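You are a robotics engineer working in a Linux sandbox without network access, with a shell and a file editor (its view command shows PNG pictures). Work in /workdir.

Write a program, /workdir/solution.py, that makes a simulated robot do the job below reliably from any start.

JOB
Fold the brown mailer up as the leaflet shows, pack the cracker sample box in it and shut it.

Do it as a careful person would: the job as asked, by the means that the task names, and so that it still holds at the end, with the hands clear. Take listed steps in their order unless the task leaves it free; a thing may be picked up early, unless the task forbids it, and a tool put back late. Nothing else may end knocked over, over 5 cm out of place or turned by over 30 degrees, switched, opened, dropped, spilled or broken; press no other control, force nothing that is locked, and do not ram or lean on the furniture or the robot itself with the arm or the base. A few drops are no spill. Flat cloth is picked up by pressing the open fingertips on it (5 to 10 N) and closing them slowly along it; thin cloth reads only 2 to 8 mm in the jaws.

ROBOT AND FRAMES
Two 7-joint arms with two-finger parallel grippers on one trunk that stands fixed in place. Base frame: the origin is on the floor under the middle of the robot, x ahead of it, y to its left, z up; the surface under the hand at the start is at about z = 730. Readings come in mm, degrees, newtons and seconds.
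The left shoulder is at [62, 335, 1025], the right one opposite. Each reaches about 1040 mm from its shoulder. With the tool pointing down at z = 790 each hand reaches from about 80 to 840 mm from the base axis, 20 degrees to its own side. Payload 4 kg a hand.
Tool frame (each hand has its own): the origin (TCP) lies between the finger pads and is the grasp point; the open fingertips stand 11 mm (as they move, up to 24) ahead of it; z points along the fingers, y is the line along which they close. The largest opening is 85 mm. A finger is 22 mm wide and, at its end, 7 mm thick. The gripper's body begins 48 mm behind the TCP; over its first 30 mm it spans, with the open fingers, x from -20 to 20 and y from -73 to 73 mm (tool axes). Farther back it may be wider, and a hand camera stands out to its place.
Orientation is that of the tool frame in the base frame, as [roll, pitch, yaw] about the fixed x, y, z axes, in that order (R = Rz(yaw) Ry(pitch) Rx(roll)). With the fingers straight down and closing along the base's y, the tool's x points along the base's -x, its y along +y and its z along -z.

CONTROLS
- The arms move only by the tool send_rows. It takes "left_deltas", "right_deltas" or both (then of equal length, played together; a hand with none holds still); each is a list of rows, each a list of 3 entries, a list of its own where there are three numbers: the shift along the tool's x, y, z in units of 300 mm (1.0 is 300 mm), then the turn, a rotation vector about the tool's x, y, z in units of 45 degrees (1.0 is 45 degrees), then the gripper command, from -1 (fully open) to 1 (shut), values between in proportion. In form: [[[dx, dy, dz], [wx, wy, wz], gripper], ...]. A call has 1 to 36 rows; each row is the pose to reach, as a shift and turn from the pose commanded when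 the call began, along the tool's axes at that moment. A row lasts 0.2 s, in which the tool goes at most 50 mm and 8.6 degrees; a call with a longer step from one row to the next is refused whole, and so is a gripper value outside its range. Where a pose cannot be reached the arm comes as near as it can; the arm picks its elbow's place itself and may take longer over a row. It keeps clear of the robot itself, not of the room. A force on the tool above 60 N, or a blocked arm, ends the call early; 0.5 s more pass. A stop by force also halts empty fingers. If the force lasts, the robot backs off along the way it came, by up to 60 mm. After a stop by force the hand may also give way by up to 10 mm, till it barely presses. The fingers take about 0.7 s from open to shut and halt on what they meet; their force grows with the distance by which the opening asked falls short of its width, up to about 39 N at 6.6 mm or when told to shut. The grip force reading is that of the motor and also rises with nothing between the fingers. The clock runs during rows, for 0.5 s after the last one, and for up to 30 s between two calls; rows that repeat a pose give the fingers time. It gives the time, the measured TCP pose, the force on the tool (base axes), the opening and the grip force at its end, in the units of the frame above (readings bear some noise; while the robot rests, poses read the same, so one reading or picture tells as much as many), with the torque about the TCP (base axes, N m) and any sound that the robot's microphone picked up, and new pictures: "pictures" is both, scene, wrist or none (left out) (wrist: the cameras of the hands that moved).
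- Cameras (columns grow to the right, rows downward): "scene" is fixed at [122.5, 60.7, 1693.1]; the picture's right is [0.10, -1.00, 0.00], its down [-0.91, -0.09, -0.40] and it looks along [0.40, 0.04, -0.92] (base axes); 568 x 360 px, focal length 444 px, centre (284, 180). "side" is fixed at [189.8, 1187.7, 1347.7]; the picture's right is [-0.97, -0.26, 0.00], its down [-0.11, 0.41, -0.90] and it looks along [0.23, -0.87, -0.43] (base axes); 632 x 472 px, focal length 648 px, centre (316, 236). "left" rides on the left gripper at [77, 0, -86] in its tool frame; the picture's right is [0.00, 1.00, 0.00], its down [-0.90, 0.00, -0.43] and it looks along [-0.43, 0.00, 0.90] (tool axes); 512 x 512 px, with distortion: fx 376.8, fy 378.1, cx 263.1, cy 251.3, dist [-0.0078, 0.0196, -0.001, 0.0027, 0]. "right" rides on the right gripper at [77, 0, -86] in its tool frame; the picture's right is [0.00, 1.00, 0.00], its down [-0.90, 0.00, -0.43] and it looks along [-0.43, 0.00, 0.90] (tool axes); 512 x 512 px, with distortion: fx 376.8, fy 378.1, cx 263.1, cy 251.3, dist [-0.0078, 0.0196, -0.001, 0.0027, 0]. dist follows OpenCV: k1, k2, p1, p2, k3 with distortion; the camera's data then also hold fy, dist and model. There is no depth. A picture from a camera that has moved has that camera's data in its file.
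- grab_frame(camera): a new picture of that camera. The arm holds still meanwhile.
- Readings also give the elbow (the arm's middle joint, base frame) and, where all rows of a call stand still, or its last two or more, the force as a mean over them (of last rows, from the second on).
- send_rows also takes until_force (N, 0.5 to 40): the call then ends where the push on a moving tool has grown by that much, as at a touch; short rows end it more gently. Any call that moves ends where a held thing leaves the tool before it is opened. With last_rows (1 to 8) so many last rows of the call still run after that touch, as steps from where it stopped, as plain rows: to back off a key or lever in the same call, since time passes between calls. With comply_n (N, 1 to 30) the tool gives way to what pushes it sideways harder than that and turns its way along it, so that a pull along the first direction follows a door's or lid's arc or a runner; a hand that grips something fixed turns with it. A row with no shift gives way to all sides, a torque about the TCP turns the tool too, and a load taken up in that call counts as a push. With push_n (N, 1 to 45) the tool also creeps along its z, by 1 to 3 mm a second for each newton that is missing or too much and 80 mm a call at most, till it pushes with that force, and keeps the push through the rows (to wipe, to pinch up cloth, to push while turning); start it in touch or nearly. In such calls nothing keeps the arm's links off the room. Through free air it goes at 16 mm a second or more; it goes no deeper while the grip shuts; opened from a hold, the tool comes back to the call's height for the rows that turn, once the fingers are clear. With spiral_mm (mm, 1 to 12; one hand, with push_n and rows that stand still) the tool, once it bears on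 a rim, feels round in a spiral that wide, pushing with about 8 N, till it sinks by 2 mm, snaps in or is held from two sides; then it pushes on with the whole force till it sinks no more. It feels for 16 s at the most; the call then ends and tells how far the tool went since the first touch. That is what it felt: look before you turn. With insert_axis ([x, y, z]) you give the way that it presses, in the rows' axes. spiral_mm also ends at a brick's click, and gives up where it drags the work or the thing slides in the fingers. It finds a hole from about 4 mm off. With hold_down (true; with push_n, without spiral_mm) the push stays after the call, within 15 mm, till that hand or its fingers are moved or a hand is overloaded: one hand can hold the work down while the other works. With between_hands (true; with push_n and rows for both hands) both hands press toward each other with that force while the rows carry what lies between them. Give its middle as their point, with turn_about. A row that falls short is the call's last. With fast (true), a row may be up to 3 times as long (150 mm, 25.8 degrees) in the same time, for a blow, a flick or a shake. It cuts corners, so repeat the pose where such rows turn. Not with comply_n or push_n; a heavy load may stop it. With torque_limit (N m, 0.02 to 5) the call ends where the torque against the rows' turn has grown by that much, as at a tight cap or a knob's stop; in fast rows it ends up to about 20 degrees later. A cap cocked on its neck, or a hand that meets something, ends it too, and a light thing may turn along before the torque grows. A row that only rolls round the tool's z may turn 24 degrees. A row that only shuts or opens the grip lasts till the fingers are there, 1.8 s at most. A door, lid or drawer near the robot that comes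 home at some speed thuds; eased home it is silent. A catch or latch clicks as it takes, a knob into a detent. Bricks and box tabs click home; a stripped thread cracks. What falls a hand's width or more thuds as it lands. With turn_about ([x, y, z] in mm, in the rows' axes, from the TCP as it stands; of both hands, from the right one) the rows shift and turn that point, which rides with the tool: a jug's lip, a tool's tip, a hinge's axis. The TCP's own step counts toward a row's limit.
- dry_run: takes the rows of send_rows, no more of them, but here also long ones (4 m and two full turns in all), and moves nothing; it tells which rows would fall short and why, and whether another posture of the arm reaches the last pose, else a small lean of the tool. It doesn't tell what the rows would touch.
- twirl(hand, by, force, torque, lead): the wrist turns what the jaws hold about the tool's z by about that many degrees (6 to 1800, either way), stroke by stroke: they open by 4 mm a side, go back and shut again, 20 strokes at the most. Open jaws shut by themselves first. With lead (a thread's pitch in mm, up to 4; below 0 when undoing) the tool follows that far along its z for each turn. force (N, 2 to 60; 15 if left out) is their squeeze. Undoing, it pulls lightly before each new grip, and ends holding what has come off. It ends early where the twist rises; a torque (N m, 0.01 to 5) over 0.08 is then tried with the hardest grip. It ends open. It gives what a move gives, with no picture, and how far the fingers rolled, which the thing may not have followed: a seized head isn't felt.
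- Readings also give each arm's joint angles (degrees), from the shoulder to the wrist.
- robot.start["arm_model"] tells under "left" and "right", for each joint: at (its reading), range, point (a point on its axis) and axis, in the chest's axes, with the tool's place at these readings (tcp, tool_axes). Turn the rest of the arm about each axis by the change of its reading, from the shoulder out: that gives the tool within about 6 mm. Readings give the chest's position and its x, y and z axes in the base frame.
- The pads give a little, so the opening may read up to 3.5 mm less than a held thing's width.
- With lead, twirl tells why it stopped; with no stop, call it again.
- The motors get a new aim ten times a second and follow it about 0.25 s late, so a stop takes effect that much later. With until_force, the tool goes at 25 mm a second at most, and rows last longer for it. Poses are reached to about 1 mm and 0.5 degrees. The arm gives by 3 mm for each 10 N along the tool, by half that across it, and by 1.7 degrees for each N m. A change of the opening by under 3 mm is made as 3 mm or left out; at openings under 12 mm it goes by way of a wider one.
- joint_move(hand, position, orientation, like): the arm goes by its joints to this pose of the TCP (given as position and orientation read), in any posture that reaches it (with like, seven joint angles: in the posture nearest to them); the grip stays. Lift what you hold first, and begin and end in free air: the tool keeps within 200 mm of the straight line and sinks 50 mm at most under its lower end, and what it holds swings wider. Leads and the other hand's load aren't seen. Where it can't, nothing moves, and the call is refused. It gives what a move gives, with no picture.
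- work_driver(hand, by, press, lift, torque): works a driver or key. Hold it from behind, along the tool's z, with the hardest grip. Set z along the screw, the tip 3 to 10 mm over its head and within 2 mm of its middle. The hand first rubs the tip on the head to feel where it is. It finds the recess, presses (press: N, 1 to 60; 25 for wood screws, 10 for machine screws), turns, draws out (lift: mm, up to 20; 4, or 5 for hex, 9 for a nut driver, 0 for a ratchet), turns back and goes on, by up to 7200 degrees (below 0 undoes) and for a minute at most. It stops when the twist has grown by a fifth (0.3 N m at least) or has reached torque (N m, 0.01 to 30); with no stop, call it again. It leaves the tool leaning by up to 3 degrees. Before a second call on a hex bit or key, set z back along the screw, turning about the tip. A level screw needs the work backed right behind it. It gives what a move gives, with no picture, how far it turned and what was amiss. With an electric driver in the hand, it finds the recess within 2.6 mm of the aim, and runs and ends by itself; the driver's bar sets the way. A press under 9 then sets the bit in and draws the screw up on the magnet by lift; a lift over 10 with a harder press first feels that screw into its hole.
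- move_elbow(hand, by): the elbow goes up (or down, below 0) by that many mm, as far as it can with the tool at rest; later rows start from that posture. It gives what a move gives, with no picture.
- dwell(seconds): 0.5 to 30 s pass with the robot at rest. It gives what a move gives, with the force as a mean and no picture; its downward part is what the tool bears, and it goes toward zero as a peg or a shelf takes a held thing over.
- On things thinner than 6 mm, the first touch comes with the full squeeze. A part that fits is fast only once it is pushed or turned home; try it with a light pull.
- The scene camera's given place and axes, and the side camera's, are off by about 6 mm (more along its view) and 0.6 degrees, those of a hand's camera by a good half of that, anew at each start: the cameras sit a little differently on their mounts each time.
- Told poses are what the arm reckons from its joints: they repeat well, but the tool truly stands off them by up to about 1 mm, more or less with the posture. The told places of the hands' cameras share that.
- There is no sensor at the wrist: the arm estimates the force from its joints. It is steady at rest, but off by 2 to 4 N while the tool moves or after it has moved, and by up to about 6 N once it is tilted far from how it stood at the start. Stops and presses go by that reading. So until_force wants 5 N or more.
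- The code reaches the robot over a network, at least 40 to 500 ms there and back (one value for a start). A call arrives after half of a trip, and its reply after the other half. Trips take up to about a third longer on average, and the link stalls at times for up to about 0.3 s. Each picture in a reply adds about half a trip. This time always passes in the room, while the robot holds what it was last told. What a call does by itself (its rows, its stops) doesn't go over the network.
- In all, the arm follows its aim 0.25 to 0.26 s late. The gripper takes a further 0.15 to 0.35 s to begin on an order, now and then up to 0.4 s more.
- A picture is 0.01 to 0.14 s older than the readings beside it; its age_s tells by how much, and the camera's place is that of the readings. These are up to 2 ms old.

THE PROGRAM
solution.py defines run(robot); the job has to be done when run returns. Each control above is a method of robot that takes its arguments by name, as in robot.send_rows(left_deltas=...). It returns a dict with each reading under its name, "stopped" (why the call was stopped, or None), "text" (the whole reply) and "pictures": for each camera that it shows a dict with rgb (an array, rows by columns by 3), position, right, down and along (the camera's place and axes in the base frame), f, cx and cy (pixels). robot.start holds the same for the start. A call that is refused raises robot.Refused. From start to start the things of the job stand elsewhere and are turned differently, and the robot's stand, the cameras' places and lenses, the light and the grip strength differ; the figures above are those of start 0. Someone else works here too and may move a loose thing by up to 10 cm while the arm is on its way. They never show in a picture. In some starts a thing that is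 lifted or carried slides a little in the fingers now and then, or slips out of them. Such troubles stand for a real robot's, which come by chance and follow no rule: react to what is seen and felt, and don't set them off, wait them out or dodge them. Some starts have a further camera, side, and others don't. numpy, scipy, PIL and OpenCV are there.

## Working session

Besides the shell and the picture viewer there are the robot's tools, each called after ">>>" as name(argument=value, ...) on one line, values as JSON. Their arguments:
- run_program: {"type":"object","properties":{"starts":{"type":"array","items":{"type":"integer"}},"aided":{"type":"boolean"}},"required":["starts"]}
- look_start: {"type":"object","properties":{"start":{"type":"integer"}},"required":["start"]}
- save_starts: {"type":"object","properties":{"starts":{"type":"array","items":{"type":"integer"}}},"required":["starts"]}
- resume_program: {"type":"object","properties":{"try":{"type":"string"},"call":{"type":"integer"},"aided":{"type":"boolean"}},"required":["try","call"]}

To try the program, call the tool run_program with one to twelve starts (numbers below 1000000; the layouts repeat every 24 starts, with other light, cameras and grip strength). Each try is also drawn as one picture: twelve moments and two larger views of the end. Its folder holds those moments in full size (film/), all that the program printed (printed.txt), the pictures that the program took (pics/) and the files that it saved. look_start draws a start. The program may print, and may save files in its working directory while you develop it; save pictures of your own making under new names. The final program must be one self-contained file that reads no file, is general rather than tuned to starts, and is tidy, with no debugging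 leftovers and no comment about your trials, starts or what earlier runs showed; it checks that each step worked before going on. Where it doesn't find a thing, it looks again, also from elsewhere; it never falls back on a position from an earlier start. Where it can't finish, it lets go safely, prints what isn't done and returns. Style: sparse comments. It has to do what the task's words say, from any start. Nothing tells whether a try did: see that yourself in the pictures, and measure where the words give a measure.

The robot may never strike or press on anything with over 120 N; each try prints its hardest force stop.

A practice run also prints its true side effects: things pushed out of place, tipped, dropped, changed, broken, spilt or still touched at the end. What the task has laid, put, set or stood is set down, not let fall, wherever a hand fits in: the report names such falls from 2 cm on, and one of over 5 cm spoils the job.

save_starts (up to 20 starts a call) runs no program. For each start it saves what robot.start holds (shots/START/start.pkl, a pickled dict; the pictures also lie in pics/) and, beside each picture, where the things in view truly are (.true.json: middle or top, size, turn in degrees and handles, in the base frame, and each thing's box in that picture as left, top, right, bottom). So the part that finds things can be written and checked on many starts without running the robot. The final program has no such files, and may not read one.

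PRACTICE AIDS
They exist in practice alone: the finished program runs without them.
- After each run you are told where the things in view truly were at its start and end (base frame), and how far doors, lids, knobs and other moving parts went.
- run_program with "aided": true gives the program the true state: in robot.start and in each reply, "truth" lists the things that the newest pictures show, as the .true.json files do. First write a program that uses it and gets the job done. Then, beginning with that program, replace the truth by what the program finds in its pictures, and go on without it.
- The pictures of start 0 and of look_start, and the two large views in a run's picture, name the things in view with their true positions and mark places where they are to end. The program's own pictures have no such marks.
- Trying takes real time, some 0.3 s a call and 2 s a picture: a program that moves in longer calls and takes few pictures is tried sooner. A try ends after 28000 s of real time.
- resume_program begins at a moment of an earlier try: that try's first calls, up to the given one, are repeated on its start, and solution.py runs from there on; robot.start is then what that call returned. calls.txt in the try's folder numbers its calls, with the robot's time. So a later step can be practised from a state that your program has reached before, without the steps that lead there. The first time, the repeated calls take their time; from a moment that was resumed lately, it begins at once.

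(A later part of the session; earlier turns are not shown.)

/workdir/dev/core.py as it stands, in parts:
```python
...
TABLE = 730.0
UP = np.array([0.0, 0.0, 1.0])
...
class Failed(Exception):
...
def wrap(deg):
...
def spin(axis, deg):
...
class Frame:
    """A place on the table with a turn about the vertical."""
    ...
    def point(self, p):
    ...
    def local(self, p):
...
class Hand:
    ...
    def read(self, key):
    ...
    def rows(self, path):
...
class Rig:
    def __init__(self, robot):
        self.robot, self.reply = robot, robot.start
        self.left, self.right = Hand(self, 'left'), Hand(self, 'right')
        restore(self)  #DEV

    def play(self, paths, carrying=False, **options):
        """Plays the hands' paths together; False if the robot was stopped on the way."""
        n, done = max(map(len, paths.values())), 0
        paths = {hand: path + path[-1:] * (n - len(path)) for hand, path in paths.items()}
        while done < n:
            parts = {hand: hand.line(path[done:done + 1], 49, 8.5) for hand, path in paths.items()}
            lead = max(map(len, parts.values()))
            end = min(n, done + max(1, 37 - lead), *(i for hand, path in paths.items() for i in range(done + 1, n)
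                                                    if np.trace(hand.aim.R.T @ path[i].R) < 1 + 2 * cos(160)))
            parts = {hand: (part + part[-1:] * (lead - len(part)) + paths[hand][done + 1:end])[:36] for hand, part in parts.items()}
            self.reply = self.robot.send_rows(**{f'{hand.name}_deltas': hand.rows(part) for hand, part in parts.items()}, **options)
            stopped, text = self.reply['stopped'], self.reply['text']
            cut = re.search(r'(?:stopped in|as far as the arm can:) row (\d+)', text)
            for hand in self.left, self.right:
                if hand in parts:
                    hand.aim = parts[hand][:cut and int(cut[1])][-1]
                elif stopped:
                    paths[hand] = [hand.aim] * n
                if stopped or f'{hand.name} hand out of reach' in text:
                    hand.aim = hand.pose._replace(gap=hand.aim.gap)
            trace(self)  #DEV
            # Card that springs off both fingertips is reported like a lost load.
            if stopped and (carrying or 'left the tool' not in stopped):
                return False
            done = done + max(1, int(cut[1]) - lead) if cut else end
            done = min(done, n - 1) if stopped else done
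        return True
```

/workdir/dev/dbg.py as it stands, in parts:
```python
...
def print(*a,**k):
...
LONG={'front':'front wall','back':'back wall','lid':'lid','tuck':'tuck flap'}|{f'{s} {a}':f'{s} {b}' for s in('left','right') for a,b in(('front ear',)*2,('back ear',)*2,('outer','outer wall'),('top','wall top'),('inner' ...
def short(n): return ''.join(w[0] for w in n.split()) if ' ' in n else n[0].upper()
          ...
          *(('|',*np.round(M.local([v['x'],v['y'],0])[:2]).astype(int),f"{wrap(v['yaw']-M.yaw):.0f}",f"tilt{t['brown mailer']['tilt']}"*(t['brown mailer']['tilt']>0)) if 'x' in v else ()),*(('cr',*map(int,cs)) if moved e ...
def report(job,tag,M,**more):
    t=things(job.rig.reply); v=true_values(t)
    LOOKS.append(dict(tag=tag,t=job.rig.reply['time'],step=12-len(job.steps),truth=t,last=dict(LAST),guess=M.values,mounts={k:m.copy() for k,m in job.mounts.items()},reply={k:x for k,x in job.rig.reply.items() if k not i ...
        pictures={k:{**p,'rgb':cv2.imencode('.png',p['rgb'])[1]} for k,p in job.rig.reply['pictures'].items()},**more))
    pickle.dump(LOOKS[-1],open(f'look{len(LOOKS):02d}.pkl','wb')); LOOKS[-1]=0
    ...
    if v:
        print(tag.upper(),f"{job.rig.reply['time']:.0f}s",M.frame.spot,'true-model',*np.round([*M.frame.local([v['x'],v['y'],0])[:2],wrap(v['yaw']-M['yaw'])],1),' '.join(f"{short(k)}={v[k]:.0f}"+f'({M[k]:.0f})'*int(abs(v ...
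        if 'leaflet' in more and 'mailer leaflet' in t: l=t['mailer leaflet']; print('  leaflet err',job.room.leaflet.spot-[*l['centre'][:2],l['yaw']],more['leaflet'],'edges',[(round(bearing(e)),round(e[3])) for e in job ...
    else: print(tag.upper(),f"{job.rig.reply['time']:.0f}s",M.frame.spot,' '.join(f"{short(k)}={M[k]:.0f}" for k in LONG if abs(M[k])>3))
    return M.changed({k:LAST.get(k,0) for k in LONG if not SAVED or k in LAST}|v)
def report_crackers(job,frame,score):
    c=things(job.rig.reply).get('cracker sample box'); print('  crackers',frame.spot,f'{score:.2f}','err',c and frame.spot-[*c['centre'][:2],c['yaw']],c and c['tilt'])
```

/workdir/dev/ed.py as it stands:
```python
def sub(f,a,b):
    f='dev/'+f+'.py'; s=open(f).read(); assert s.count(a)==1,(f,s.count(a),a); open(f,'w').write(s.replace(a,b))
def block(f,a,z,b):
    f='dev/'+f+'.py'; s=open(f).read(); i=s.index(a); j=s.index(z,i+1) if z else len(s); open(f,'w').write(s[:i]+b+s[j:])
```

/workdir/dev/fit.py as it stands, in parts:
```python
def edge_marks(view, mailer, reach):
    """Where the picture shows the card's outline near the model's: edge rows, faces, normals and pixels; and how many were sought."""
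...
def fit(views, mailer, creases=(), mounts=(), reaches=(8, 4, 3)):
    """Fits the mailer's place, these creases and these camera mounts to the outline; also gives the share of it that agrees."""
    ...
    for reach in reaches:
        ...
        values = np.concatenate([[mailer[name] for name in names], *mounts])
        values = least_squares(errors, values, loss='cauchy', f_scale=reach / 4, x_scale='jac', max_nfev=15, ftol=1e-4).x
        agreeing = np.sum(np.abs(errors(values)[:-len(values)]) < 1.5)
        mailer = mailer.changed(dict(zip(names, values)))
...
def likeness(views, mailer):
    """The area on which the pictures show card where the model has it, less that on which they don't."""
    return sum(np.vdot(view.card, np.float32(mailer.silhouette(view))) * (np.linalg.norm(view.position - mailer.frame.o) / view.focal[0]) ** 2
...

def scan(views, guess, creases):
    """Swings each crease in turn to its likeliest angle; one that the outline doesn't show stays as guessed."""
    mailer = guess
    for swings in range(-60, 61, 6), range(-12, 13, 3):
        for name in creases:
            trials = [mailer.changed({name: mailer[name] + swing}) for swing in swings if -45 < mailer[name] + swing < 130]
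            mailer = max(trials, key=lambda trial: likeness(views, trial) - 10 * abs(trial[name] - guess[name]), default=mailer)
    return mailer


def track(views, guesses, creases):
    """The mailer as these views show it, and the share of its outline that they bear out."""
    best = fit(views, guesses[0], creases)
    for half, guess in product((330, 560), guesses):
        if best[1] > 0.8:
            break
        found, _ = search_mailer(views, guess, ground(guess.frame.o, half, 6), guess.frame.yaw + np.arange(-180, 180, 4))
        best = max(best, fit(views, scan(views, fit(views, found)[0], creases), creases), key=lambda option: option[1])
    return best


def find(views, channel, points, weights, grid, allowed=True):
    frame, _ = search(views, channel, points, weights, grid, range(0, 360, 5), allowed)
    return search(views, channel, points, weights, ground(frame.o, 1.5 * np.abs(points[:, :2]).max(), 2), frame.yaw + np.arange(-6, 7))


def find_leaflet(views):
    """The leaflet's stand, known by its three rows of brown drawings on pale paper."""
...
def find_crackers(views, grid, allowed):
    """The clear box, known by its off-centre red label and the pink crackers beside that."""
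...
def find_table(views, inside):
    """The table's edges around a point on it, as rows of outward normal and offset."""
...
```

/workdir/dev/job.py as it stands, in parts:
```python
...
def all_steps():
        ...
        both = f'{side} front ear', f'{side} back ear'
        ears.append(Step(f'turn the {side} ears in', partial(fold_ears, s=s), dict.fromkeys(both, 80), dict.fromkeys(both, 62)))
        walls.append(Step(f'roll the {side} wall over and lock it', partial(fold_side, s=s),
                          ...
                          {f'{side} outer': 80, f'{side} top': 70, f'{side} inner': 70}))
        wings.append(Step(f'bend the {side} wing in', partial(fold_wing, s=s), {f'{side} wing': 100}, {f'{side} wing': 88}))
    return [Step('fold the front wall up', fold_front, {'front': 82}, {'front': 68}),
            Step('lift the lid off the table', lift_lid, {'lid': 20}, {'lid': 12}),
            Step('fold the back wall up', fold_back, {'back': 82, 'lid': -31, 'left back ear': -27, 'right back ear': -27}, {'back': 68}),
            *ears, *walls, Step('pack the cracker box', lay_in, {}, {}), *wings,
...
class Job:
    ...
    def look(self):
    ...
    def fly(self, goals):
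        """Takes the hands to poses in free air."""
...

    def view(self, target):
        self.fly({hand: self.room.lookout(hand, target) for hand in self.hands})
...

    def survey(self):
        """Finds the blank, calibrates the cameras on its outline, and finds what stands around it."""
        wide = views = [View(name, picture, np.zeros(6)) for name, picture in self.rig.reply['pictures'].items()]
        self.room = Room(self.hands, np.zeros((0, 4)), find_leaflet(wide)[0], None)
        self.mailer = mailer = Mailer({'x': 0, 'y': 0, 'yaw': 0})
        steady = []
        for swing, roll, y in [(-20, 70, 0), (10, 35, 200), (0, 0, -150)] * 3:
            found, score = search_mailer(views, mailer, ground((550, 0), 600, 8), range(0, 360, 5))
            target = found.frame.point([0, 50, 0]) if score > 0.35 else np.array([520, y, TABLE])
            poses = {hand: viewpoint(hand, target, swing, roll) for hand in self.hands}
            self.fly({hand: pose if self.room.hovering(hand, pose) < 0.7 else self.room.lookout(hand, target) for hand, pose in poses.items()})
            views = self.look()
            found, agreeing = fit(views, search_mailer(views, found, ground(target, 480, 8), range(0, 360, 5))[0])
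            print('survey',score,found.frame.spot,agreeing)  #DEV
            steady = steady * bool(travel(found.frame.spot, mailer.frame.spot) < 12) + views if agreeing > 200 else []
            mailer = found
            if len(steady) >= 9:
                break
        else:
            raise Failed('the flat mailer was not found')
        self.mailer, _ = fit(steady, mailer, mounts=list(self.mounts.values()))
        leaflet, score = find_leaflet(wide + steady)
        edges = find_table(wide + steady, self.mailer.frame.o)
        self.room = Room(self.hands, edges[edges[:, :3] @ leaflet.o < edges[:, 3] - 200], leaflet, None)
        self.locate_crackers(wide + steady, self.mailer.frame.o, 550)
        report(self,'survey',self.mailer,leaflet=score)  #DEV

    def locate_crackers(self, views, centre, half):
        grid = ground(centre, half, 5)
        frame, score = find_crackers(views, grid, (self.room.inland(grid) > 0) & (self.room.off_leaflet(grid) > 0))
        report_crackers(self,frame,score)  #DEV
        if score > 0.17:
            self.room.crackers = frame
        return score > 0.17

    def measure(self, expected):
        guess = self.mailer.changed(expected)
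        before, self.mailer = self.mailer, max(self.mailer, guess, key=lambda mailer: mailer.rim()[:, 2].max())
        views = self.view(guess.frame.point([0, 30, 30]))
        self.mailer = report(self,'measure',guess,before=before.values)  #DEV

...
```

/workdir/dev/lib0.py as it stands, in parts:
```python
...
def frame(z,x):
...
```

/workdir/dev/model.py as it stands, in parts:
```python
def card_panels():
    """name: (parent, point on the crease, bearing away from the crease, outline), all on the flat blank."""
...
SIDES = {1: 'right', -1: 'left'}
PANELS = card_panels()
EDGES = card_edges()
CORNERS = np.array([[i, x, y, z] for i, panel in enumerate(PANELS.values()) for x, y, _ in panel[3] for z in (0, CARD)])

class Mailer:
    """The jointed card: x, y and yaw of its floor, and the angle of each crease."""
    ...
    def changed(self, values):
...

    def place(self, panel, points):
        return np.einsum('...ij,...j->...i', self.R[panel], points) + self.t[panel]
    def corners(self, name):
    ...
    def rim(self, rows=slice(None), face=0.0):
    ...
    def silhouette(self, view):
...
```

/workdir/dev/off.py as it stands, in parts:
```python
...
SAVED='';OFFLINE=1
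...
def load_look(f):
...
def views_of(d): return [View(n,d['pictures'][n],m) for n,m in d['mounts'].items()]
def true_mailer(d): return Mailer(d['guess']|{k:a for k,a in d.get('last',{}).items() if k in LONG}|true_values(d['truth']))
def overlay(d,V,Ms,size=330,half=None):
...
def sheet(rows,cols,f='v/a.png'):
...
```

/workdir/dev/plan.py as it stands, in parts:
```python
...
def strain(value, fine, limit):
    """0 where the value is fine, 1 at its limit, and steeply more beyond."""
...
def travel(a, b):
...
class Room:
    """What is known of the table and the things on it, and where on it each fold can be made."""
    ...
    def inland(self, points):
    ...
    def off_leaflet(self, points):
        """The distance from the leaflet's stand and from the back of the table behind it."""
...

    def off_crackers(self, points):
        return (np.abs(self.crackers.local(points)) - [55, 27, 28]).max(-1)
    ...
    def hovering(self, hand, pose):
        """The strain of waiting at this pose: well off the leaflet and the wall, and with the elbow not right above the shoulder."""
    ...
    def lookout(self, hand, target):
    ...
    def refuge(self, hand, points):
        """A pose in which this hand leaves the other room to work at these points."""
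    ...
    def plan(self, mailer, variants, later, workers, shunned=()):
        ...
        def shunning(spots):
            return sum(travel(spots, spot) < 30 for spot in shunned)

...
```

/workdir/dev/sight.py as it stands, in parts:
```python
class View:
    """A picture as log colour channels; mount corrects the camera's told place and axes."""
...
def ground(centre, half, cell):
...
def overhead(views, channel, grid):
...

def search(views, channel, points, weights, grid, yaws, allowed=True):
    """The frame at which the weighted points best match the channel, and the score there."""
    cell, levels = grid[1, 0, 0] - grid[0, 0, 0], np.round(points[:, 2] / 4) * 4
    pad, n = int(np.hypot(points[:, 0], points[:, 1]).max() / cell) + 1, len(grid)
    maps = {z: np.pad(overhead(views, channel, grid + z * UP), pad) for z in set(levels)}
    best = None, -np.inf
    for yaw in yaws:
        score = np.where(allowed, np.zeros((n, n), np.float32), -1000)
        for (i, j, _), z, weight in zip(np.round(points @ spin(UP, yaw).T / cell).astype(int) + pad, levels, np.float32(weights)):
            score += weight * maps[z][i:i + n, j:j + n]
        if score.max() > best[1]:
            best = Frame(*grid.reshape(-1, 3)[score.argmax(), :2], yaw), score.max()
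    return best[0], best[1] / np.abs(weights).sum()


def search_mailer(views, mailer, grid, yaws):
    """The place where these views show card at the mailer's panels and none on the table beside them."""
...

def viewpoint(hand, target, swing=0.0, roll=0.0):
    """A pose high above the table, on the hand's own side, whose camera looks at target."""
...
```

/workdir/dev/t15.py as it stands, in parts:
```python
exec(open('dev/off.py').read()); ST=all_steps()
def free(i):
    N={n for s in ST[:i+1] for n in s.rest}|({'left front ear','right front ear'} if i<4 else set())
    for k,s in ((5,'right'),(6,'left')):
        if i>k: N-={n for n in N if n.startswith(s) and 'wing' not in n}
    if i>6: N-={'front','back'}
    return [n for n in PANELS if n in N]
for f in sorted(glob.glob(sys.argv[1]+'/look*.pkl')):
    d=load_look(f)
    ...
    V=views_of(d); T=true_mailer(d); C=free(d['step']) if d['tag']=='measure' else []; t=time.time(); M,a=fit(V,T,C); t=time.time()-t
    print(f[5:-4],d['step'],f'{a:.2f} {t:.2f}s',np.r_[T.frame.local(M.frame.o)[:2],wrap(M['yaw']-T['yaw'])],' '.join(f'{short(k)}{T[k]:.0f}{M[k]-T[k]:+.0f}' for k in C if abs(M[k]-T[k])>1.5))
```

```bash
cd /workdir && python3 - <<'E'
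exec(open('dev/ed.py').read())
block('fit','def scan','def find(views, channel','''def scan(views, guess, creases):
    """Swings each crease in turn to its likeliest angle; one that the outline doesn't show stays as guessed."""
    mailer = guess
    for swings in range(-120, 121, 6), range(-9, 10, 3):
        for name in creases:
            trials = [mailer.changed({name: mailer[name] + swing}) for swing in swings if -45 < mailer[name] + swing < 125]
            mailer = max((trial for trial in trials if trial.corners(name)[:, 2].min() > TABLE - 5), default=mailer,
                         key=lambda trial: likeness(views, trial) - 10 * abs(trial[name] - guess[name]))
    return mailer


def track(views, guesses, creases):
    """The mailer as these views show it, and the share of its outline that they bear out."""
    def refined(mailer):
        broad = [name for name in creases if name.split()[-1] in ('front', 'back', 'lid', 'tuck', 'wing')]
        return fit(views, scan(views, fit(views, mailer)[0], creases), broad)

    best = refined(guesses[0])
    for half, guess in product((330, 560), guesses):
        if best[1] > (0.85 if half == 330 else 0.65):
            break
        found, _ = search_mailer(views, guess, ground(guess.frame.o, half, 7), guess.frame.yaw + np.arange(-180, 180, 4))
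        best = max(best, refined(found), key=lambda option: option[1])
    return best


''')
E
cat > dev/t16.py <<'E'
exec(open('dev/t15.py').read().split('for f in')[0]); rs=np.random.RandomState(1); mode=sys.argv[3]; S=[];t0=time.time()
for f in sorted(glob.glob(sys.argv[1]+'/look*.pkl')):
    d=load_look(f)
    if d['tag']!=sys.argv[2]: continue
    V=views_of(d); T=true_mailer(d); i=d['step']; G=[Mailer(d['guess'])]+[Mailer(d['before'])]*(d['before']!=d['guess'])
    if 'f' in mode:
        if any(d['guess'][k]!=d['before'][k] for k in LONG) or i==7: i+=1
        if i in(7,12): continue
        G=[T.changed(ST[i].rest),T]
    if 'm' in mode:
        dx=rs.uniform(-1,1,3)*[80,80,25]; G=[g.changed(dict(zip(('x','y','yaw'),g.frame.spot+dx))) for g in G]
    C=free(i); t=time.time(); M,a=track(V,G,C); t=time.time()-t; e=np.r_[T.frame.local(M.frame.o)[:2],wrap(M['yaw']-T['yaw'])]; S.append(a)
    bad=' '.join(f'{short(k)}{T[k]:.0f}{M[k]-T[k]:+.0f}' for k in C if abs(M[k]-T[k])>(12 if k.split()[-1] in('ear','top','inner') else 3.5))
    if bad or np.abs(e*[1,1,2]).max()>2: print(f[5:-4],i,f'{a:.2f} {t:.1f}s',e,bad)
print(mode,len(S),'share',np.percentile(S,[0,10,50,100])*100,(time.time()-t0)/len(S))
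E
export OMP_NUM_THREADS=1 OPENBLAS_NUM_THREADS=1; (python3 dev/t16.py 'runs/0[45][891]*' measure - ; python3 dev/t16.py 'runs/051*' measure f )> v/1.txt & (python3 dev/t16.py 'runs/051*' measure m;  python3 dev/t16.py 'runs/051*' measure fm); wait; cat v/1.txt
```

```text
051_start10/look41 10 0.87 0.3s [-1.2 -0.9 -0.4] T-1+8
051_start8/look19 4 0.82 1.3s [-0.9  0.  -0.2] lfe86-78
051_start8/look27 7 0.28 0.9s [37.1 36.9 90.1] L-28+55
051_start8/look41 11 0.87 0.3s [ 0.3 -0.2  0.1] T89-5 rw95-5
m 44 share [27.9 81.1 88.3 95.8] 0.727218589999459
051_start10/look25 6 0.82 1.4s [-1.3 -0.9 -1. ] 
051_start10/look37 10 0.90 0.7s [-0.9 -0.4 -0.2] T-1+7
051_start10/look39 10 0.88 0.7s [-0.6 -0.5 -0.4] T-1+8
051_start10/look41 10 0.87 0.7s [-1.2 -0.9 -0.5] T-1+8
051_start10/look43 10 0.86 0.7s [-1.  -1.2 -0.4] T-1+8
051_start10/look45 10 0.88 0.7s [-1.2 -0.6 -0.3] T-1+8
051_start10/look47 10 0.90 0.7s [-0.7 -0.7 -0.4] T-1+7
051_start10/look49 10 0.85 0.7s [-0.8 -0.5 -0.4] T-1+5
051_start8/look23 6 0.90 0.4s [-0.4 -0.2 -0.4] lfe86-30 lbe82-14 lo0-6 lt-0+14
fm 41 share [79.9 83.1 88.8 96.3] 0.8710781597509617
048_start2/look13 2 0.80 1.3s [-0.2  0.5  0.5] F85-7
048_start2/look15 3 0.78 1.3s [0.4 0.8 0.6] F85-7
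048_start2/look21 5 0.71 1.6s [-0.3  0.1  0.1] F89+4
048_start2/look23 6 0.73 0.9s [-0.3 -0.1  0. ] F89+4
049_start6/look09 0 0.96 0.1s [-1.  -1.3 -0.3] F82-81
049_start6/look11 1 0.96 0.2s [-1.1 -1.2 -0.4] F82-81
049_start6/look13 1 0.95 0.2s [-0.9 -1.3 -0.4] F82-81
049_start6/look15 1 0.96 0.2s [-1.1 -1.1 -0.4] F82-81
049_start6/look17 1 0.96 0.2s [-1.1 -1.3 -0.4] F82-80
049_start6/look19 1 0.97 0.2s [-1.  -1.1 -0.4] F82-81
049_start6/look21 1 0.97 0.2s [-0.9 -1.  -0.3] F82-81
049_start6/look23 1 0.96 0.2s [-1.1 -1.2 -0.4] F82-81
049_start6/look25 1 0.95 0.2s [-1.1 -1.2 -0.4] F82-80
049_start6/look27 1 0.96 0.2s [-1.  -1.1 -0.3] F82-81
049_start6/look29 1 0.96 0.2s [-1.  -1.2 -0.4] F82-81
049_start6/look31 1 0.96 0.2s [-0.7 -1.4 -0.4] F82-81
049_start6/look33 1 0.96 0.2s [-1.  -1.2 -0.4] F82-81
051_start8/look41 11 0.87 0.2s [ 0.3 -0.2  0.2] rw95-5
- 91 share [55.7 74.1 90.  96.8] 0.4933585596608592
051_start10/look23 5 0.89 0.4s [-0.7  0.1 -0.3] rfe84-64 rbe82-14 rt0-34 ri0+40 lfe85-63
051_start10/look25 6 0.82 1.4s [-1.3 -0.9 -1. ] 
051_start10/look37 10 0.90 0.3s [-0.9 -0.4 -0.2] T-1+7
051_start10/look39 10 0.88 0.2s [-0.6 -0.5 -0.4] T-1+8
051_start10/look41 10 0.87 0.2s [-1.2 -0.9 -0.5] T-1+9
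051_start10/look43 10 0.85 0.3s [-1.  -1.2 -0.4] T-1+8
051_start10/look45 10 0.87 0.2s [-1.2 -0.6 -0.3] T-1+8
051_start10/look47 10 0.91 0.3s [-0.7 -0.8 -0.4] T-1+7
051_start10/look49 10 0.85 0.3s [-0.8 -0.5 -0.4] T-1+5
051_start8/look21 6 0.86 0.3s [-0.3 -0.1 -0.1] lfe86-30 lbe82-14
051_start8/look23 6 0.90 0.3s [-0.4 -0.2 -0.4] lfe86-30 lbe82-14 lo0-6 lt-0+14
f 41 share [80.2 82.9 88.3 96.3] 0.4795688477958121
```

```bash
cd /workdir && cat > dev/t17.py <<'E'
exec(open('dev/t15.py').read().split('for f in')[0]); rows=[]
for f in sys.argv[1:]:
    d=load_look(f'runs/{f}.pkl'); V=views_of(d); T=true_mailer(d) if d['truth'] else Mailer(d.get('found',d['guess'])); M,a=fit(V,T,[n for n in free(d['step']) if ' ' not in n or 'wing' in n]*(d['tag']=='measure')); print(f,a)
    rows.append(overlay(d,V,[T],300))
    for v in V:
        im=np.uint8(np.repeat(v.card[...,None],3,2)*70+90); (r,_,_,fo),n=edge_marks(v,M,3); print(v.name,len(r),n,np.percentile(v.warmth[M.silhouette(v)>0],[5,50,95])*100 if M.silhouette(v).any() else 0)
        for p in np.int32(fo+.5): cv2.circle(im,p,1,(255,0,0),-1)
        d['pictures'][v.name]['rgb']=im
    rows.append(overlay(d,V,[T,M],300))
sheet(rows,2)
E
python3 dev/t15.py runs/048_start2 measure | cut -c1-50; python3 dev/t17.py 048_start2/look21 048_start2/look25
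```

```text
048_start2/look03 0 0.84 0.05s [0.8 0.4 0.4] 
048_start2/look05 0 0.81 0.05s [0.7 0.5 0.4] 
048_start2/look07 1 0.82 0.05s [ 1.1 -0.7  0.1] 
048_start2/look09 1 0.81 0.06s [ 0.7 -0.8  0.2] 
048_start2/look11 2 0.83 0.08s [0.1 0.5 0.5] F85+2
048_start2/look13 2 0.81 0.15s [-0.1  0.5  0.5] F8
048_start2/look15 3 0.78 0.13s [0.4 0.9 0.6] F85-7
048_start2/look17 4 0.69 0.10s [1.  0.2 0.8] B89-2
048_start2/look19 5 0.62 0.15s [-0.2  0.2  0.3] F8
048_start2/look21 5 0.71 0.24s [-0.3  0.   0.1] F8
048_start2/look23 6 0.81 0.16s [-0.1 -0.1  0.1] F8
048_start2/look25 7 0.56 0.05s [-0.2  1.4  0.2] 
048_start2/look27 7 0.59 0.05s [0.6 1.4 0.4] 
048_start2/look29 7 0.63 0.05s [ 0.1 -0.   0.4] 
048_start2/look31 7 0.70 0.05s [-0.2  0.3  0.2] 
048_start2/look33 7 0.73 0.05s [-0.3  0.7  0.3] 
048_start2/look35 7 0.79 0.05s [-0.7  0.7  0.2] 
048_start2/look21 0.714123006833713
scene 354 362 [ 54.9  70.1 115.1]
left 214 273 [ 42.4  70.4 116.8]
right 217 244 [ 38.6  70.  121.2]
048_start2/look25 0.5552855407047388
scene 226 321 [ 34.3  65.4 129.3]
left 198 251 [ 36.8  65.9 127.7]
right 234 250 [ 35.8  68.2 123.6]
```

View /workdir/v/a.png

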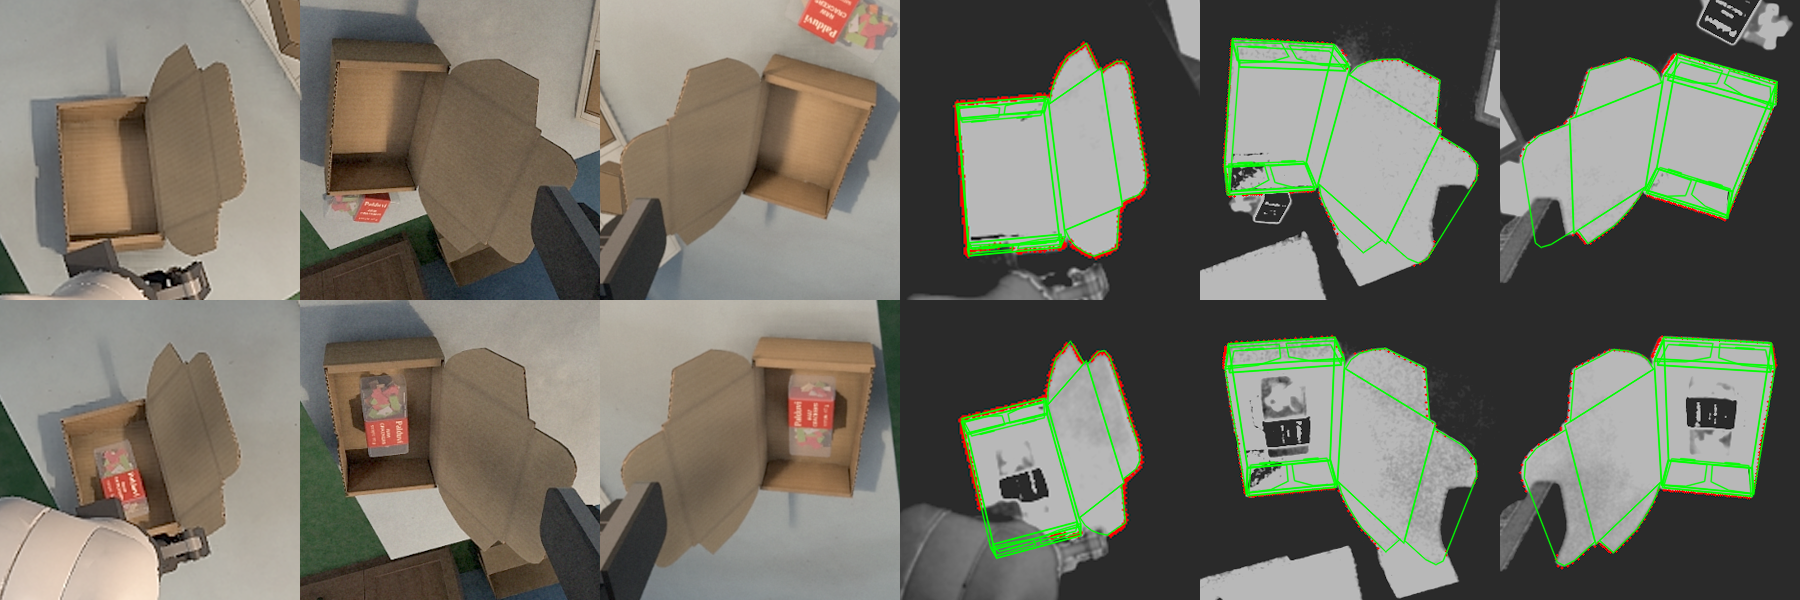

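```bash
cd /workdir && python3 - <<'E'
exec(open('dev/ed.py').read())
block('sight','def search(','def viewpoint','''def search(views, channel, points, weights, grid, yaws, allowed=True):
    """For each yaw the frame at which the weighted points best match the channel, with its score; the best first."""
    cell, levels = grid[1, 0, 0] - grid[0, 0, 0], np.round(points[:, 2] / 4) * 4
    pad, n = int(np.hypot(points[:, 0], points[:, 1]).max() / cell) + 1, len(grid)
    maps = {z: np.pad(overhead(views, channel, grid + z * UP), pad) for z in set(levels)}
    found = []
    for yaw in yaws:
        score = np.where(allowed, np.zeros((n, n), np.float32), -1000)
        for (i, j, _), z, weight in zip(np.round(points @ spin(UP, yaw).T / cell).astype(int) + pad, levels, np.float32(weights)):
            score += weight * maps[z][i:i + n, j:j + n]
        found.append((Frame(*grid.reshape(-1, 3)[score.argmax(), :2], yaw), score.max() / np.abs(weights).sum()))
    return sorted(found, key=lambda option: -option[1])


''')
sub('model',"""    def place(self, panel""","""    def moved(self, spot):
        return self.changed(dict(zip(('x', 'y', 'yaw'), spot)))

    def place(self, panel""")
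block('fit','def scan','def find_leaflet','''def search_mailer(views, mailer, grid, allowed=True):
    """The place where these views show card at the mailer's panels and none on the table beside them."""
    card = np.vstack([mailer.place(i, 0.4 * outline.mean(0) + 0.6 * outline) for i, (_, _, _, outline) in enumerate(PANELS.values())
                      if np.ptp(outline[:, 0]) > 20] + [mailer.rim(slice(None, None, 12))])
    around = ground(mailer.frame.o, 340, 20).reshape(-1, 3)
    beside = around[np.abs(np.linalg.norm((around[:, None] - mailer.rim())[..., :2], axis=-1).min(1) - 35) < 20]
    beside = beside[np.linalg.norm((beside[:, None] - card)[..., :2], axis=-1).min(1) > 30]
    found = search(views, 'card', mailer.frame.local(np.vstack([card, beside])), np.r_[[1] * len(card), [-0.5] * len(beside)],
                   grid, range(0, 360, 5), allowed)
    mailer = max((mailer.moved(frame.spot) for frame, _ in found), key=partial(likeness, views))
    for size in 16, 16, 8, 8, 8, 4, 4:
        for step in size * np.diag([1, 1, 0.4]):
            mailer = max((mailer.moved(mailer.frame.spot + k * step) for k in (0, 1, -1)), key=partial(likeness, views))
    return mailer


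def scan(views, mailer, guess, creases):
    """Swings each crease in turn to its likeliest angle; one that the outline doesn't show stays as guessed."""
    for name, swings in product(creases, (range(-120, 121, 8), range(-6, 7, 2))):
        trials = [mailer.changed({name: mailer[name] + swing}) for swing in swings if -45 < mailer[name] + swing < 125]
        mailer = max((trial for trial in trials if trial.corners(name)[:, 2].min() > TABLE - 3), default=mailer,
                     key=lambda trial: likeness(views, trial) - 12 * abs(trial[name] - guess[name]))
    return mailer


def track(views, guesses, creases, on_table):
    """The mailer as these views show it, and the share of its outline that they bear out."""
    def refined(guess):
        mailer, share = fit(views, guess, broad)
        for _ in range(2 if creases else 0):
            mailer, share = fit(views, scan(views, mailer, guess, creases), broad)
        return mailer, share

    broad = [name for name in creases if name in BROAD]
    best = refined(guesses[0])
    for (half, enough), guess in product(((380, 0.85), (650, 0.65)), guesses):
        if best[1] < enough:
            grid = ground(guess.frame.o, half, 8)
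            best = max(best, refined(search_mailer(views, guess, grid, on_table(grid))), key=lambda option: option[1])
    return best


def find(views, channel, points, weights, grid, allowed=True):
    frame, _ = search(views, channel, points, weights, grid, range(0, 360, 5), allowed)[0]
    return search(views, channel, points, weights, ground(frame.o, 1.5 * np.abs(points[:, :2]).max(), 2), frame.yaw + np.arange(-6, 7))[0]


''')
sub('fit',"[:-len(values)]) < 1.5","[:-len(values)]) < 2")
sub('model',"PANELS = card_panels()\n","PANELS = card_panels()\nBROAD = 'front', 'back', 'lid', 'tuck', 'left wing', 'right wing'\n")
E
python3 - <<'E'
import re
s=open('/workdir/dev/t15.py').read()
s=s.replace(s[s.index('def free'):s.index('for f in')],'''def free(i):
    N={n for s in ST[:i+1] for n in s.least if n in BROAD}|set(ST[i].least)
    if i>6: N-={'front','back'}
    return [n for n in PANELS if n in N]
''');open('/workdir/dev/t15.py','w').write(s)
s=open('/workdir/dev/t16.py').read()
s=s.replace("track(V,G,C)","track(V,G,C,lambda g:True)").replace("C=free(i);","C=free(i)*(d['tag']=='measure');").replace("    V=views_of(d);","    d.setdefault('before',d['guess']); V=views_of(d);")
open('/workdir/dev/t16.py','w').write(s)
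E
rm -r runs/049_start6/look*.pkl
export OMP_NUM_THREADS=1 OPENBLAS_NUM_THREADS=1; (python3 dev/t16.py 'runs/0*' measure - ; python3 dev/t16.py 'runs/0*' check - ; python3 dev/t16.py 'runs/0*' check m )> v/1.txt & (python3 dev/t16.py 'runs/0*' measure m;  python3 dev/t16.py 'runs/051*' measure fm); wait; cat v/1.txt
```

```text
048_start2/look13 2 0.83 1.6s [-0.1  0.5  0.5] F85-7
048_start2/look15 3 0.82 2.0s [0.4 0.9 0.6] F85-7
048_start2/look21 5 0.79 2.0s [-0.3  0.   0.1] F89+4
048_start2/look23 6 0.81 1.2s [-0.3 -0.1  0. ] F89+4
051_start10/look15 2 0.96 0.3s [ 0.2  0.7 -0.1] B82+1802
051_start10/look43 10 0.92 0.4s [-1.  -1.2 -0.4] rw93-359
051_start8/look39 11 0.86 0.4s [ 0.4  0.1 -0.2] rw95+178
051_start8/look41 11 0.95 1.2s [   0.3   -0.1 -179.8] T89-4 rw95-5
m 92 share [66.1 81.5 90.9 95.9] 0.8783290671265643
051_start10/look19 4 0.90 1.2s [-1.2 -0.5 -0.1] lfe-18+98
051_start10/look21 5 0.92 1.3s [-0.8 -0.4 -0.1] F78-720 rt0-38 ri0+42
051_start10/look23 5 0.93 1.3s [-0.5  0.1 -0.2] F86-3600 rt0-38 ri0+42
051_start10/look25 6 0.87 0.5s [-1.6 -0.9 -1. ] lt0-40 li-0+36
051_start10/look29 8 0.90 0.8s [-1.3 -1.  -0.7] rw0+360
051_start10/look37 10 0.94 1.2s [-0.9 -0.4 -0.2] T-1+7
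051_start10/look39 10 0.94 1.2s [-0.6 -0.5 -0.4] T-1+8
051_start10/look41 10 0.91 1.2s [-1.2 -0.9 -0.5] T-1+8
051_start10/look43 10 0.92 1.2s [-1.  -1.2 -0.4] T-1+8
051_start10/look45 10 0.92 1.1s [-1.2 -0.6 -0.2] T-1+8
051_start10/look47 10 0.95 1.2s [-0.6 -0.8 -0.4] T-1+7
051_start10/look49 10 0.91 0.5s [-0.8 -0.5 -0.4] rw93-23
051_start8/look19 5 0.85 0.5s [-0.4  0.  -0.1] rt0-40 ri-0+40
051_start8/look21 6 0.87 1.3s [-0.4 -0.1 -0.1] lt-0-36 li-0+42
051_start8/look23 6 0.92 0.5s [-0.4 -0.2 -0.4] lt-0-18 li-0+26
fm 41 share [85.5 86.7 92.  98.2] 0.9866117151772104
048_start2/look13 2 0.83 1.5s [-0.2  0.5  0.5] F85-7
048_start2/look15 3 0.82 1.8s [0.4 0.9 0.6] F85-7
048_start2/look21 5 0.79 1.9s [-0.3  0.   0.1] F89+4
048_start2/look23 6 0.82 1.2s [-0.3 -0.1  0. ] F89+4
051_start8/look41 11 0.92 0.4s [ 0.3 -0.2  0.2] L91-6842 rw95-5
- 92 share [65.1 81.6 90.9 95.8] 0.5429817464040674
048_start2/look06 1 0.83 0.4s [-0.2  2.1  0.6] 
048_start2/look12 2 0.57 0.9s [ 0.3  3.  -0.2] 
048_start2/look16 4 0.40 0.9s [ 0.1  5.  -0.9] 
048_start2/look34 7 0.81 0.4s [-2.3  1.1 -0. ] 
051_start10/look26 6 0.78 0.4s [-0.9 -0.7 -1. ] 
- 92 share [40.3 64.8 79.3 90. ] 0.40211708908495697
047_start2/look04 0 0.21 0.7s [ -57.3   99.8 -126.1] 
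047_start2/look06 0 0.22 0.8s [ -55.9  100.6 -126.1] 
047_start2/look08 0 0.23 0.7s [ -54.7  100.3 -126.6] 
047_start2/look10 0 0.24 0.7s [ -55.6  100.4 -126.4] 
047_start2/look12 0 0.23 0.8s [ -55.2  100.7 -126.6] 
047_start2/look16 0 0.24 0.7s [ -52.2   97.5 -125.8] 
047_start2/look18 0 0.23 0.7s [ -55.3  100.2 -126.5] 
047_start2/look20 0 0.24 0.7s [ -54.    99.2 -126.3] 
047_start2/look22 0 0.24 0.7s [ -53.3   97.7 -125.9] 
047_start2/look24 0 0.24 0.7s [ -52.4   97.6 -126. ] 
048_start2/look02 0 0.16 0.8s [ -68.8  111.6 -136.1] 
048_start2/look06 1 0.25 0.8s [-47.7   1.3   2.6] 
048_start2/look12 2 0.57 0.9s [ 0.4  3.1 -0.2] 
048_start2/look16 4 0.40 0.9s [ 0.2  5.  -0.9] 
048_start2/look34 7 0.80 0.4s [-2.4  1.1 -0.1] 
051_start10/look26 6 0.78 0.4s [-0.9 -0.7 -1. ] 
m 92 share [16.4 24.1 76.9 89.1] 0.5120284583257593
```

```bash
cd /workdir && python3 - <<'E'
exec(open('dev/ed.py').read())
sub('fit',"values = least_squares(errors, values, loss='cauchy', f_scale=reach / 4, x_scale='jac', max_nfev=15, ftol=1e-4).x",
"values = least_squares(errors, values, bounds=(values - 2 * reach, values + 2 * reach), loss='cauchy', f_scale=reach / 4,\n                               x_scale='jac', max_nfev=15, ftol=1e-4).x")
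sub('fit',"- 12 * abs","- 10 * abs")
sub('core',"self.robot, self.reply = robot, robot.start","self.robot, self.reply, self.clicks = robot, robot.start, 0")
sub('core',"            cut = re.search","            self.clicks += text.count('click')\n            cut = re.search")
sub('plan',"return sum(travel(spots, spot) < 30 for spot in shunned)","return sum(strain(travel(spots, spot), 160, 10) for spot in shunned)")
sub('plan',"""    def off_crackers(self""","""    def on_table(self, points):
        return (self.inland(points) > 0) & (self.off_leaflet(points) > 0)

    def off_crackers(self""")
sub('job',"{'front': 82}, {'front': 68}","{'front': 84, 'left front ear': -20, 'right front ear': -20}, {'front': 68}")
sub('job',"'lid': -31, 'left back ear': -27, 'right back ear': -27}","'lid': -30, 'left back ear': -20, 'right back ear': -20}")
sub('job',"dict.fromkeys(both, 80), dict","dict.fromkeys(both, 83), dict")
sub('job',"{f'{side} wing': 100}, {f'{side} wing': 88}","{f'{side} wing': 96}, {f'{side} wing': 89}")
block('job','    def survey','    def act','''    def survey(self):
        """Finds the blank, calibrates the cameras on its outline, and finds what stands around it."""
        wide = [View(name, picture, np.zeros(6)) for name, picture in self.rig.reply['pictures'].items()]
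        self.room = Room(self.hands, np.zeros((0, 4)), find_leaflet(wide)[0], None)
        self.mailer, share = track(wide, [Mailer({'x': 550, 'y': 0, 'yaw': 0})], (), self.room.on_table)
        steady = []
        for swing, roll, y in [(-20, 70, 0), (10, 35, 200), (0, 0, -150)] * 3:
            target = self.mailer.frame.point([0, 50, 0]) if share > 0.3 else np.array([520, y, TABLE])
            poses = {hand: viewpoint(hand, target, swing, roll) for hand in self.hands}
            self.fly({hand: pose if self.room.hovering(hand, pose) < 0.7 else self.room.lookout(hand, target) for hand, pose in poses.items()})
            views, before = self.look(), self.mailer.frame.spot
            self.mailer, share = track(views, [self.mailer], (), self.room.on_table)
            print('survey',self.mailer.frame.spot,share)  #DEV
            steady = steady * bool(travel(before, self.mailer.frame.spot) < 12) + views if share > 0.3 else []
            wide += views
            if len(steady) >= 9:
                break
        else:
            raise Failed('the flat mailer was not found')
        self.mailer, share = fit(steady, self.mailer, mounts=list(self.mounts.values()))
        leaflet, score = find_leaflet(wide)
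        edges = find_table(wide, self.mailer.frame.o)
        self.room = Room(self.hands, edges[edges[:, :3] @ leaflet.o < edges[:, 3] - 200], leaflet, None)
        report(self,'survey',self.mailer,share,leaflet=score)  #DEV
        if not self.locate_crackers(wide, self.mailer.frame.o, 550):
            self.seek_crackers()

    def locate_crackers(self, views, centre, half):
        grid = ground(centre, half, 5)
        frame, score = find_crackers(views, grid, self.room.on_table(grid))
        report_crackers(self,frame,score)  #DEV
        if score > 0.17:
            self.room.crackers = frame
        return score > 0.17

    def seek_crackers(self, *likely):
        """Looks for the cracker box from near by, at the likely places first and then all over the table."""
        for place in [*likely, *(np.array([x, y, TABLE]) for y in (-300, -100, 100, 300) for x in (400, 650))]:
            hand, other = sorted(self.hands, key=lambda hand: -hand.side * place[1])
            self.fly({hand: self.room.lookout(hand, place), other: self.room.refuge(other, [place])})
            if self.locate_crackers(self.look(), place, 400):
                return
        raise Failed('the cracker box was not found')

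    def measure(self, *guesses):
        """Looks at the mailer, which should stand as in one of the guesses."""
        creases = [name for name in PANELS if name in self.steps[0].least or name in BROAD and self.mailer[name]]
        self.mailer = max(guesses, key=lambda mailer: mailer.rim()[:, 2].max())
        for aside in 0, 0, 120, -120:
            target = guesses[0].frame.point([0, 30, 30]) + [0, aside, 0]
            self.fly({hand: self.room.lookout(hand, target) for hand in self.hands})
            views = self.look()
            found, share = track(views, guesses, creases, self.room.on_table)
            report(self,'measure',found,share,guess=guesses[0].values,before=guesses[-1].values)  #DEV
            if share > 0.55:
                self.mailer = found
                if aside or travel(found.frame.spot, guesses[0].frame.spot) < 60:
                    if self.room.crackers:
                        self.locate_crackers(views, self.room.crackers.o, 200)
                    return
                guesses = [found]
        raise Failed('the mailer can no longer be made out')

    def undisturbed(self, hand, picking):
        """Whether the thing that this hand is about to touch still lies where it was seen."""
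        views = self.look()
        if picking:
            before = self.room.crackers
            self.locate_crackers([view for view in views if view.name == hand.name], before.o, 100)
        found, share = track(views, [self.mailer], (), self.room.on_table)
        report(self,'check',found,share,guess=self.mailer.values)  #DEV
        return share > 0.35 and travel(found.frame.spot, self.mailer.frame.spot) < 5

''')
block('job','    def view(','    def survey','')
sub('dbg',"def report(job,tag,M,**more):","def report(job,tag,M,share,**more):")
sub('dbg',"guess=M.values,","found=M.values,")
sub('dbg',"""M.frame.spot,'true-model',""","""M.frame.spot,f'{share:.2f}','err',""")
sub('dbg',"""}s",M.frame.spot,' '.join""","""}s",M.frame.spot,f'{share:.2f}',' '.join""")
sub('dbg',"    return M.changed({k:LAST.get(k,0) for k in LONG if not SAVED or k in LAST}|v)\n","")
sub('dbg',"for k in LONG if k in v and max(abs(v[k]),abs(M[k]))>3))","for k in LONG if k in v and tag!='check' and (k in job.steps[0].least or abs(v[k]-M[k])>(3 if k in BROAD else 9))))")
E
cat > dev/t18.py <<'E'
exec(open('dev/off.py').read())
for f in sorted(glob.glob(sys.argv[1]+'/look*.pkl')):
    d=load_look(f); c=d['truth'].get('cracker sample box')
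    if not c or d['step']>7: continue
    V=views_of(d); cs=np.array([*c['centre'][:2],c['yaw']])
    if d['tag']=='check':
        V=[v for v in V if v.name!='scene' and np.linalg.norm(np.array(d['reply'][v.name+'_position'][:2])-cs[:2])<20]
        if not V: continue
    t=time.time(); F,s=find_crackers(V,ground(cs,100 if d['tag']=='check' else 200,5),True); print(f[5:-4],d['tag'][0],f'{s:.2f}',F.spot-cs,end=' | ')
print(time.time()-t)
E
python3 dev/t18.py 'runs/0[45][81]*'
```

```text
048_start10/look01 s 0.42 [-2.  4.  0.] | 048_start10/look03 m 0.36 [-3.  5.  0.] | 048_start10/look05 m 0.37 [-3.  3.  0.] | 048_start10/look07 m 0.38 [-3.  5.  5.] | 048_start10/look09 m 0.37 [-3.  5.  5.] | 048_start10/look11 m 0.38 [-3.  3.  0.] | 048_start2/look01 s 0.34 [ 0.  0. -1.] | 048_start2/look03 m 0.40 [ 2.  0. -1.] | 048_start2/look05 m 0.40 [ 2.  0. -1.] | 048_start2/look07 m 0.40 [ 2.  0. -1.] | 048_start2/look09 m 0.40 [ 1.  0. -1.] | 048_start2/look11 m 0.40 [ 1.  0. -1.] | 048_start2/look13 m 0.40 [ 1.  0. -1.] | 048_start2/look15 m 0.39 [ 2.  0. -1.] | 048_start2/look17 m 0.39 [ 2.  0. -1.] | 048_start2/look19 m 0.26 [ 2. -3.  3.] | 048_start2/look21 m 0.27 [ 1. -2. -1.] | 048_start2/look22 c 0.48 [ 1. -2.  3.] | 048_start2/look23 m 0.40 [ 2.  0. -2.] | 048_start2/look25 m 0.40 [ 2.  0. -1.] | 048_start2/look27 m 0.40 [2. 0. 0.] | 048_start2/look29 m 0.41 [ 2.  0. -2.] | 048_start2/look31 m 0.40 [-2.  0.  7.] | 048_start2/look33 m 0.41 [0. 0. 7.] | 048_start2/look35 m 0.41 [-2.  0.  7.] | 051_start10/look01 s 0.41 [-2.  4.  0.] | 051_start10/look03 m 0.38 [-2.  2. -4.] | 051_start10/look05 m 0.38 [-2.  2. -4.] | 051_start10/look07 m 0.38 [-2.  2. -4.] | 051_start10/look09 m 0.38 [-2.  2. -4.] | 051_start10/look11 m 0.41 [0. 2. 0.] | 051_start10/look13 m 0.41 [0. 2.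 0.] | 051_start10/look15 m 0.41 [0. 2. 0.] | 051_start10/look17 m 0.37 [-2.  3.  0.] | 051_start10/look19 m 0.36 [-2.  5.  5.] | 051_start10/look21 m 0.37 [-2.  5.  5.] | 051_start10/look23 m 0.38 [-2.  2. -3.] | 051_start10/look25 m 0.38 [-2.  4.  0.] | 051_start10/look27 m 0.37 [-2.  2. -2.] | 051_start10/look28 c 0.46 [2. 0. 0.] | 051_start10/look29 m 0.41 [0. 0. 0.] | 051_start8/look01 s 0.42 [0. 0. 0.] | 051_start8/look03 m 0.37 [0. 2. 5.] | 051_start8/look05 m 0.40 [2. 2. 0.] | 051_start8/look07 m 0.42 [0. 0. 0.] | 051_start8/look09 m 0.41 [0. 0. 0.] | 051_start8/look11 m 0.43 [0. 0. 0.] | 051_start8/look13 m 0.43 [0. 0. 0.] | 051_start8/look15 m 0.40 [0. 2. 0.] | 051_start8/look17 m 0.40 [0. 2. 0.] | 051_start8/look19 m 0.39 [0. 2. 0.] | 051_start8/look21 m 0.40 [0. 0. 0.] | 051_start8/look23 m 0.39 [0. 0. 5.] | 051_start8/look25 m 0.39 [0. 0. 1.] | 051_start8/look26 c 0.51 [ 0. -2.  3.] | 051_start8/look27 m 0.43 [0. 0. 0.] | 0.20690441131591797
```

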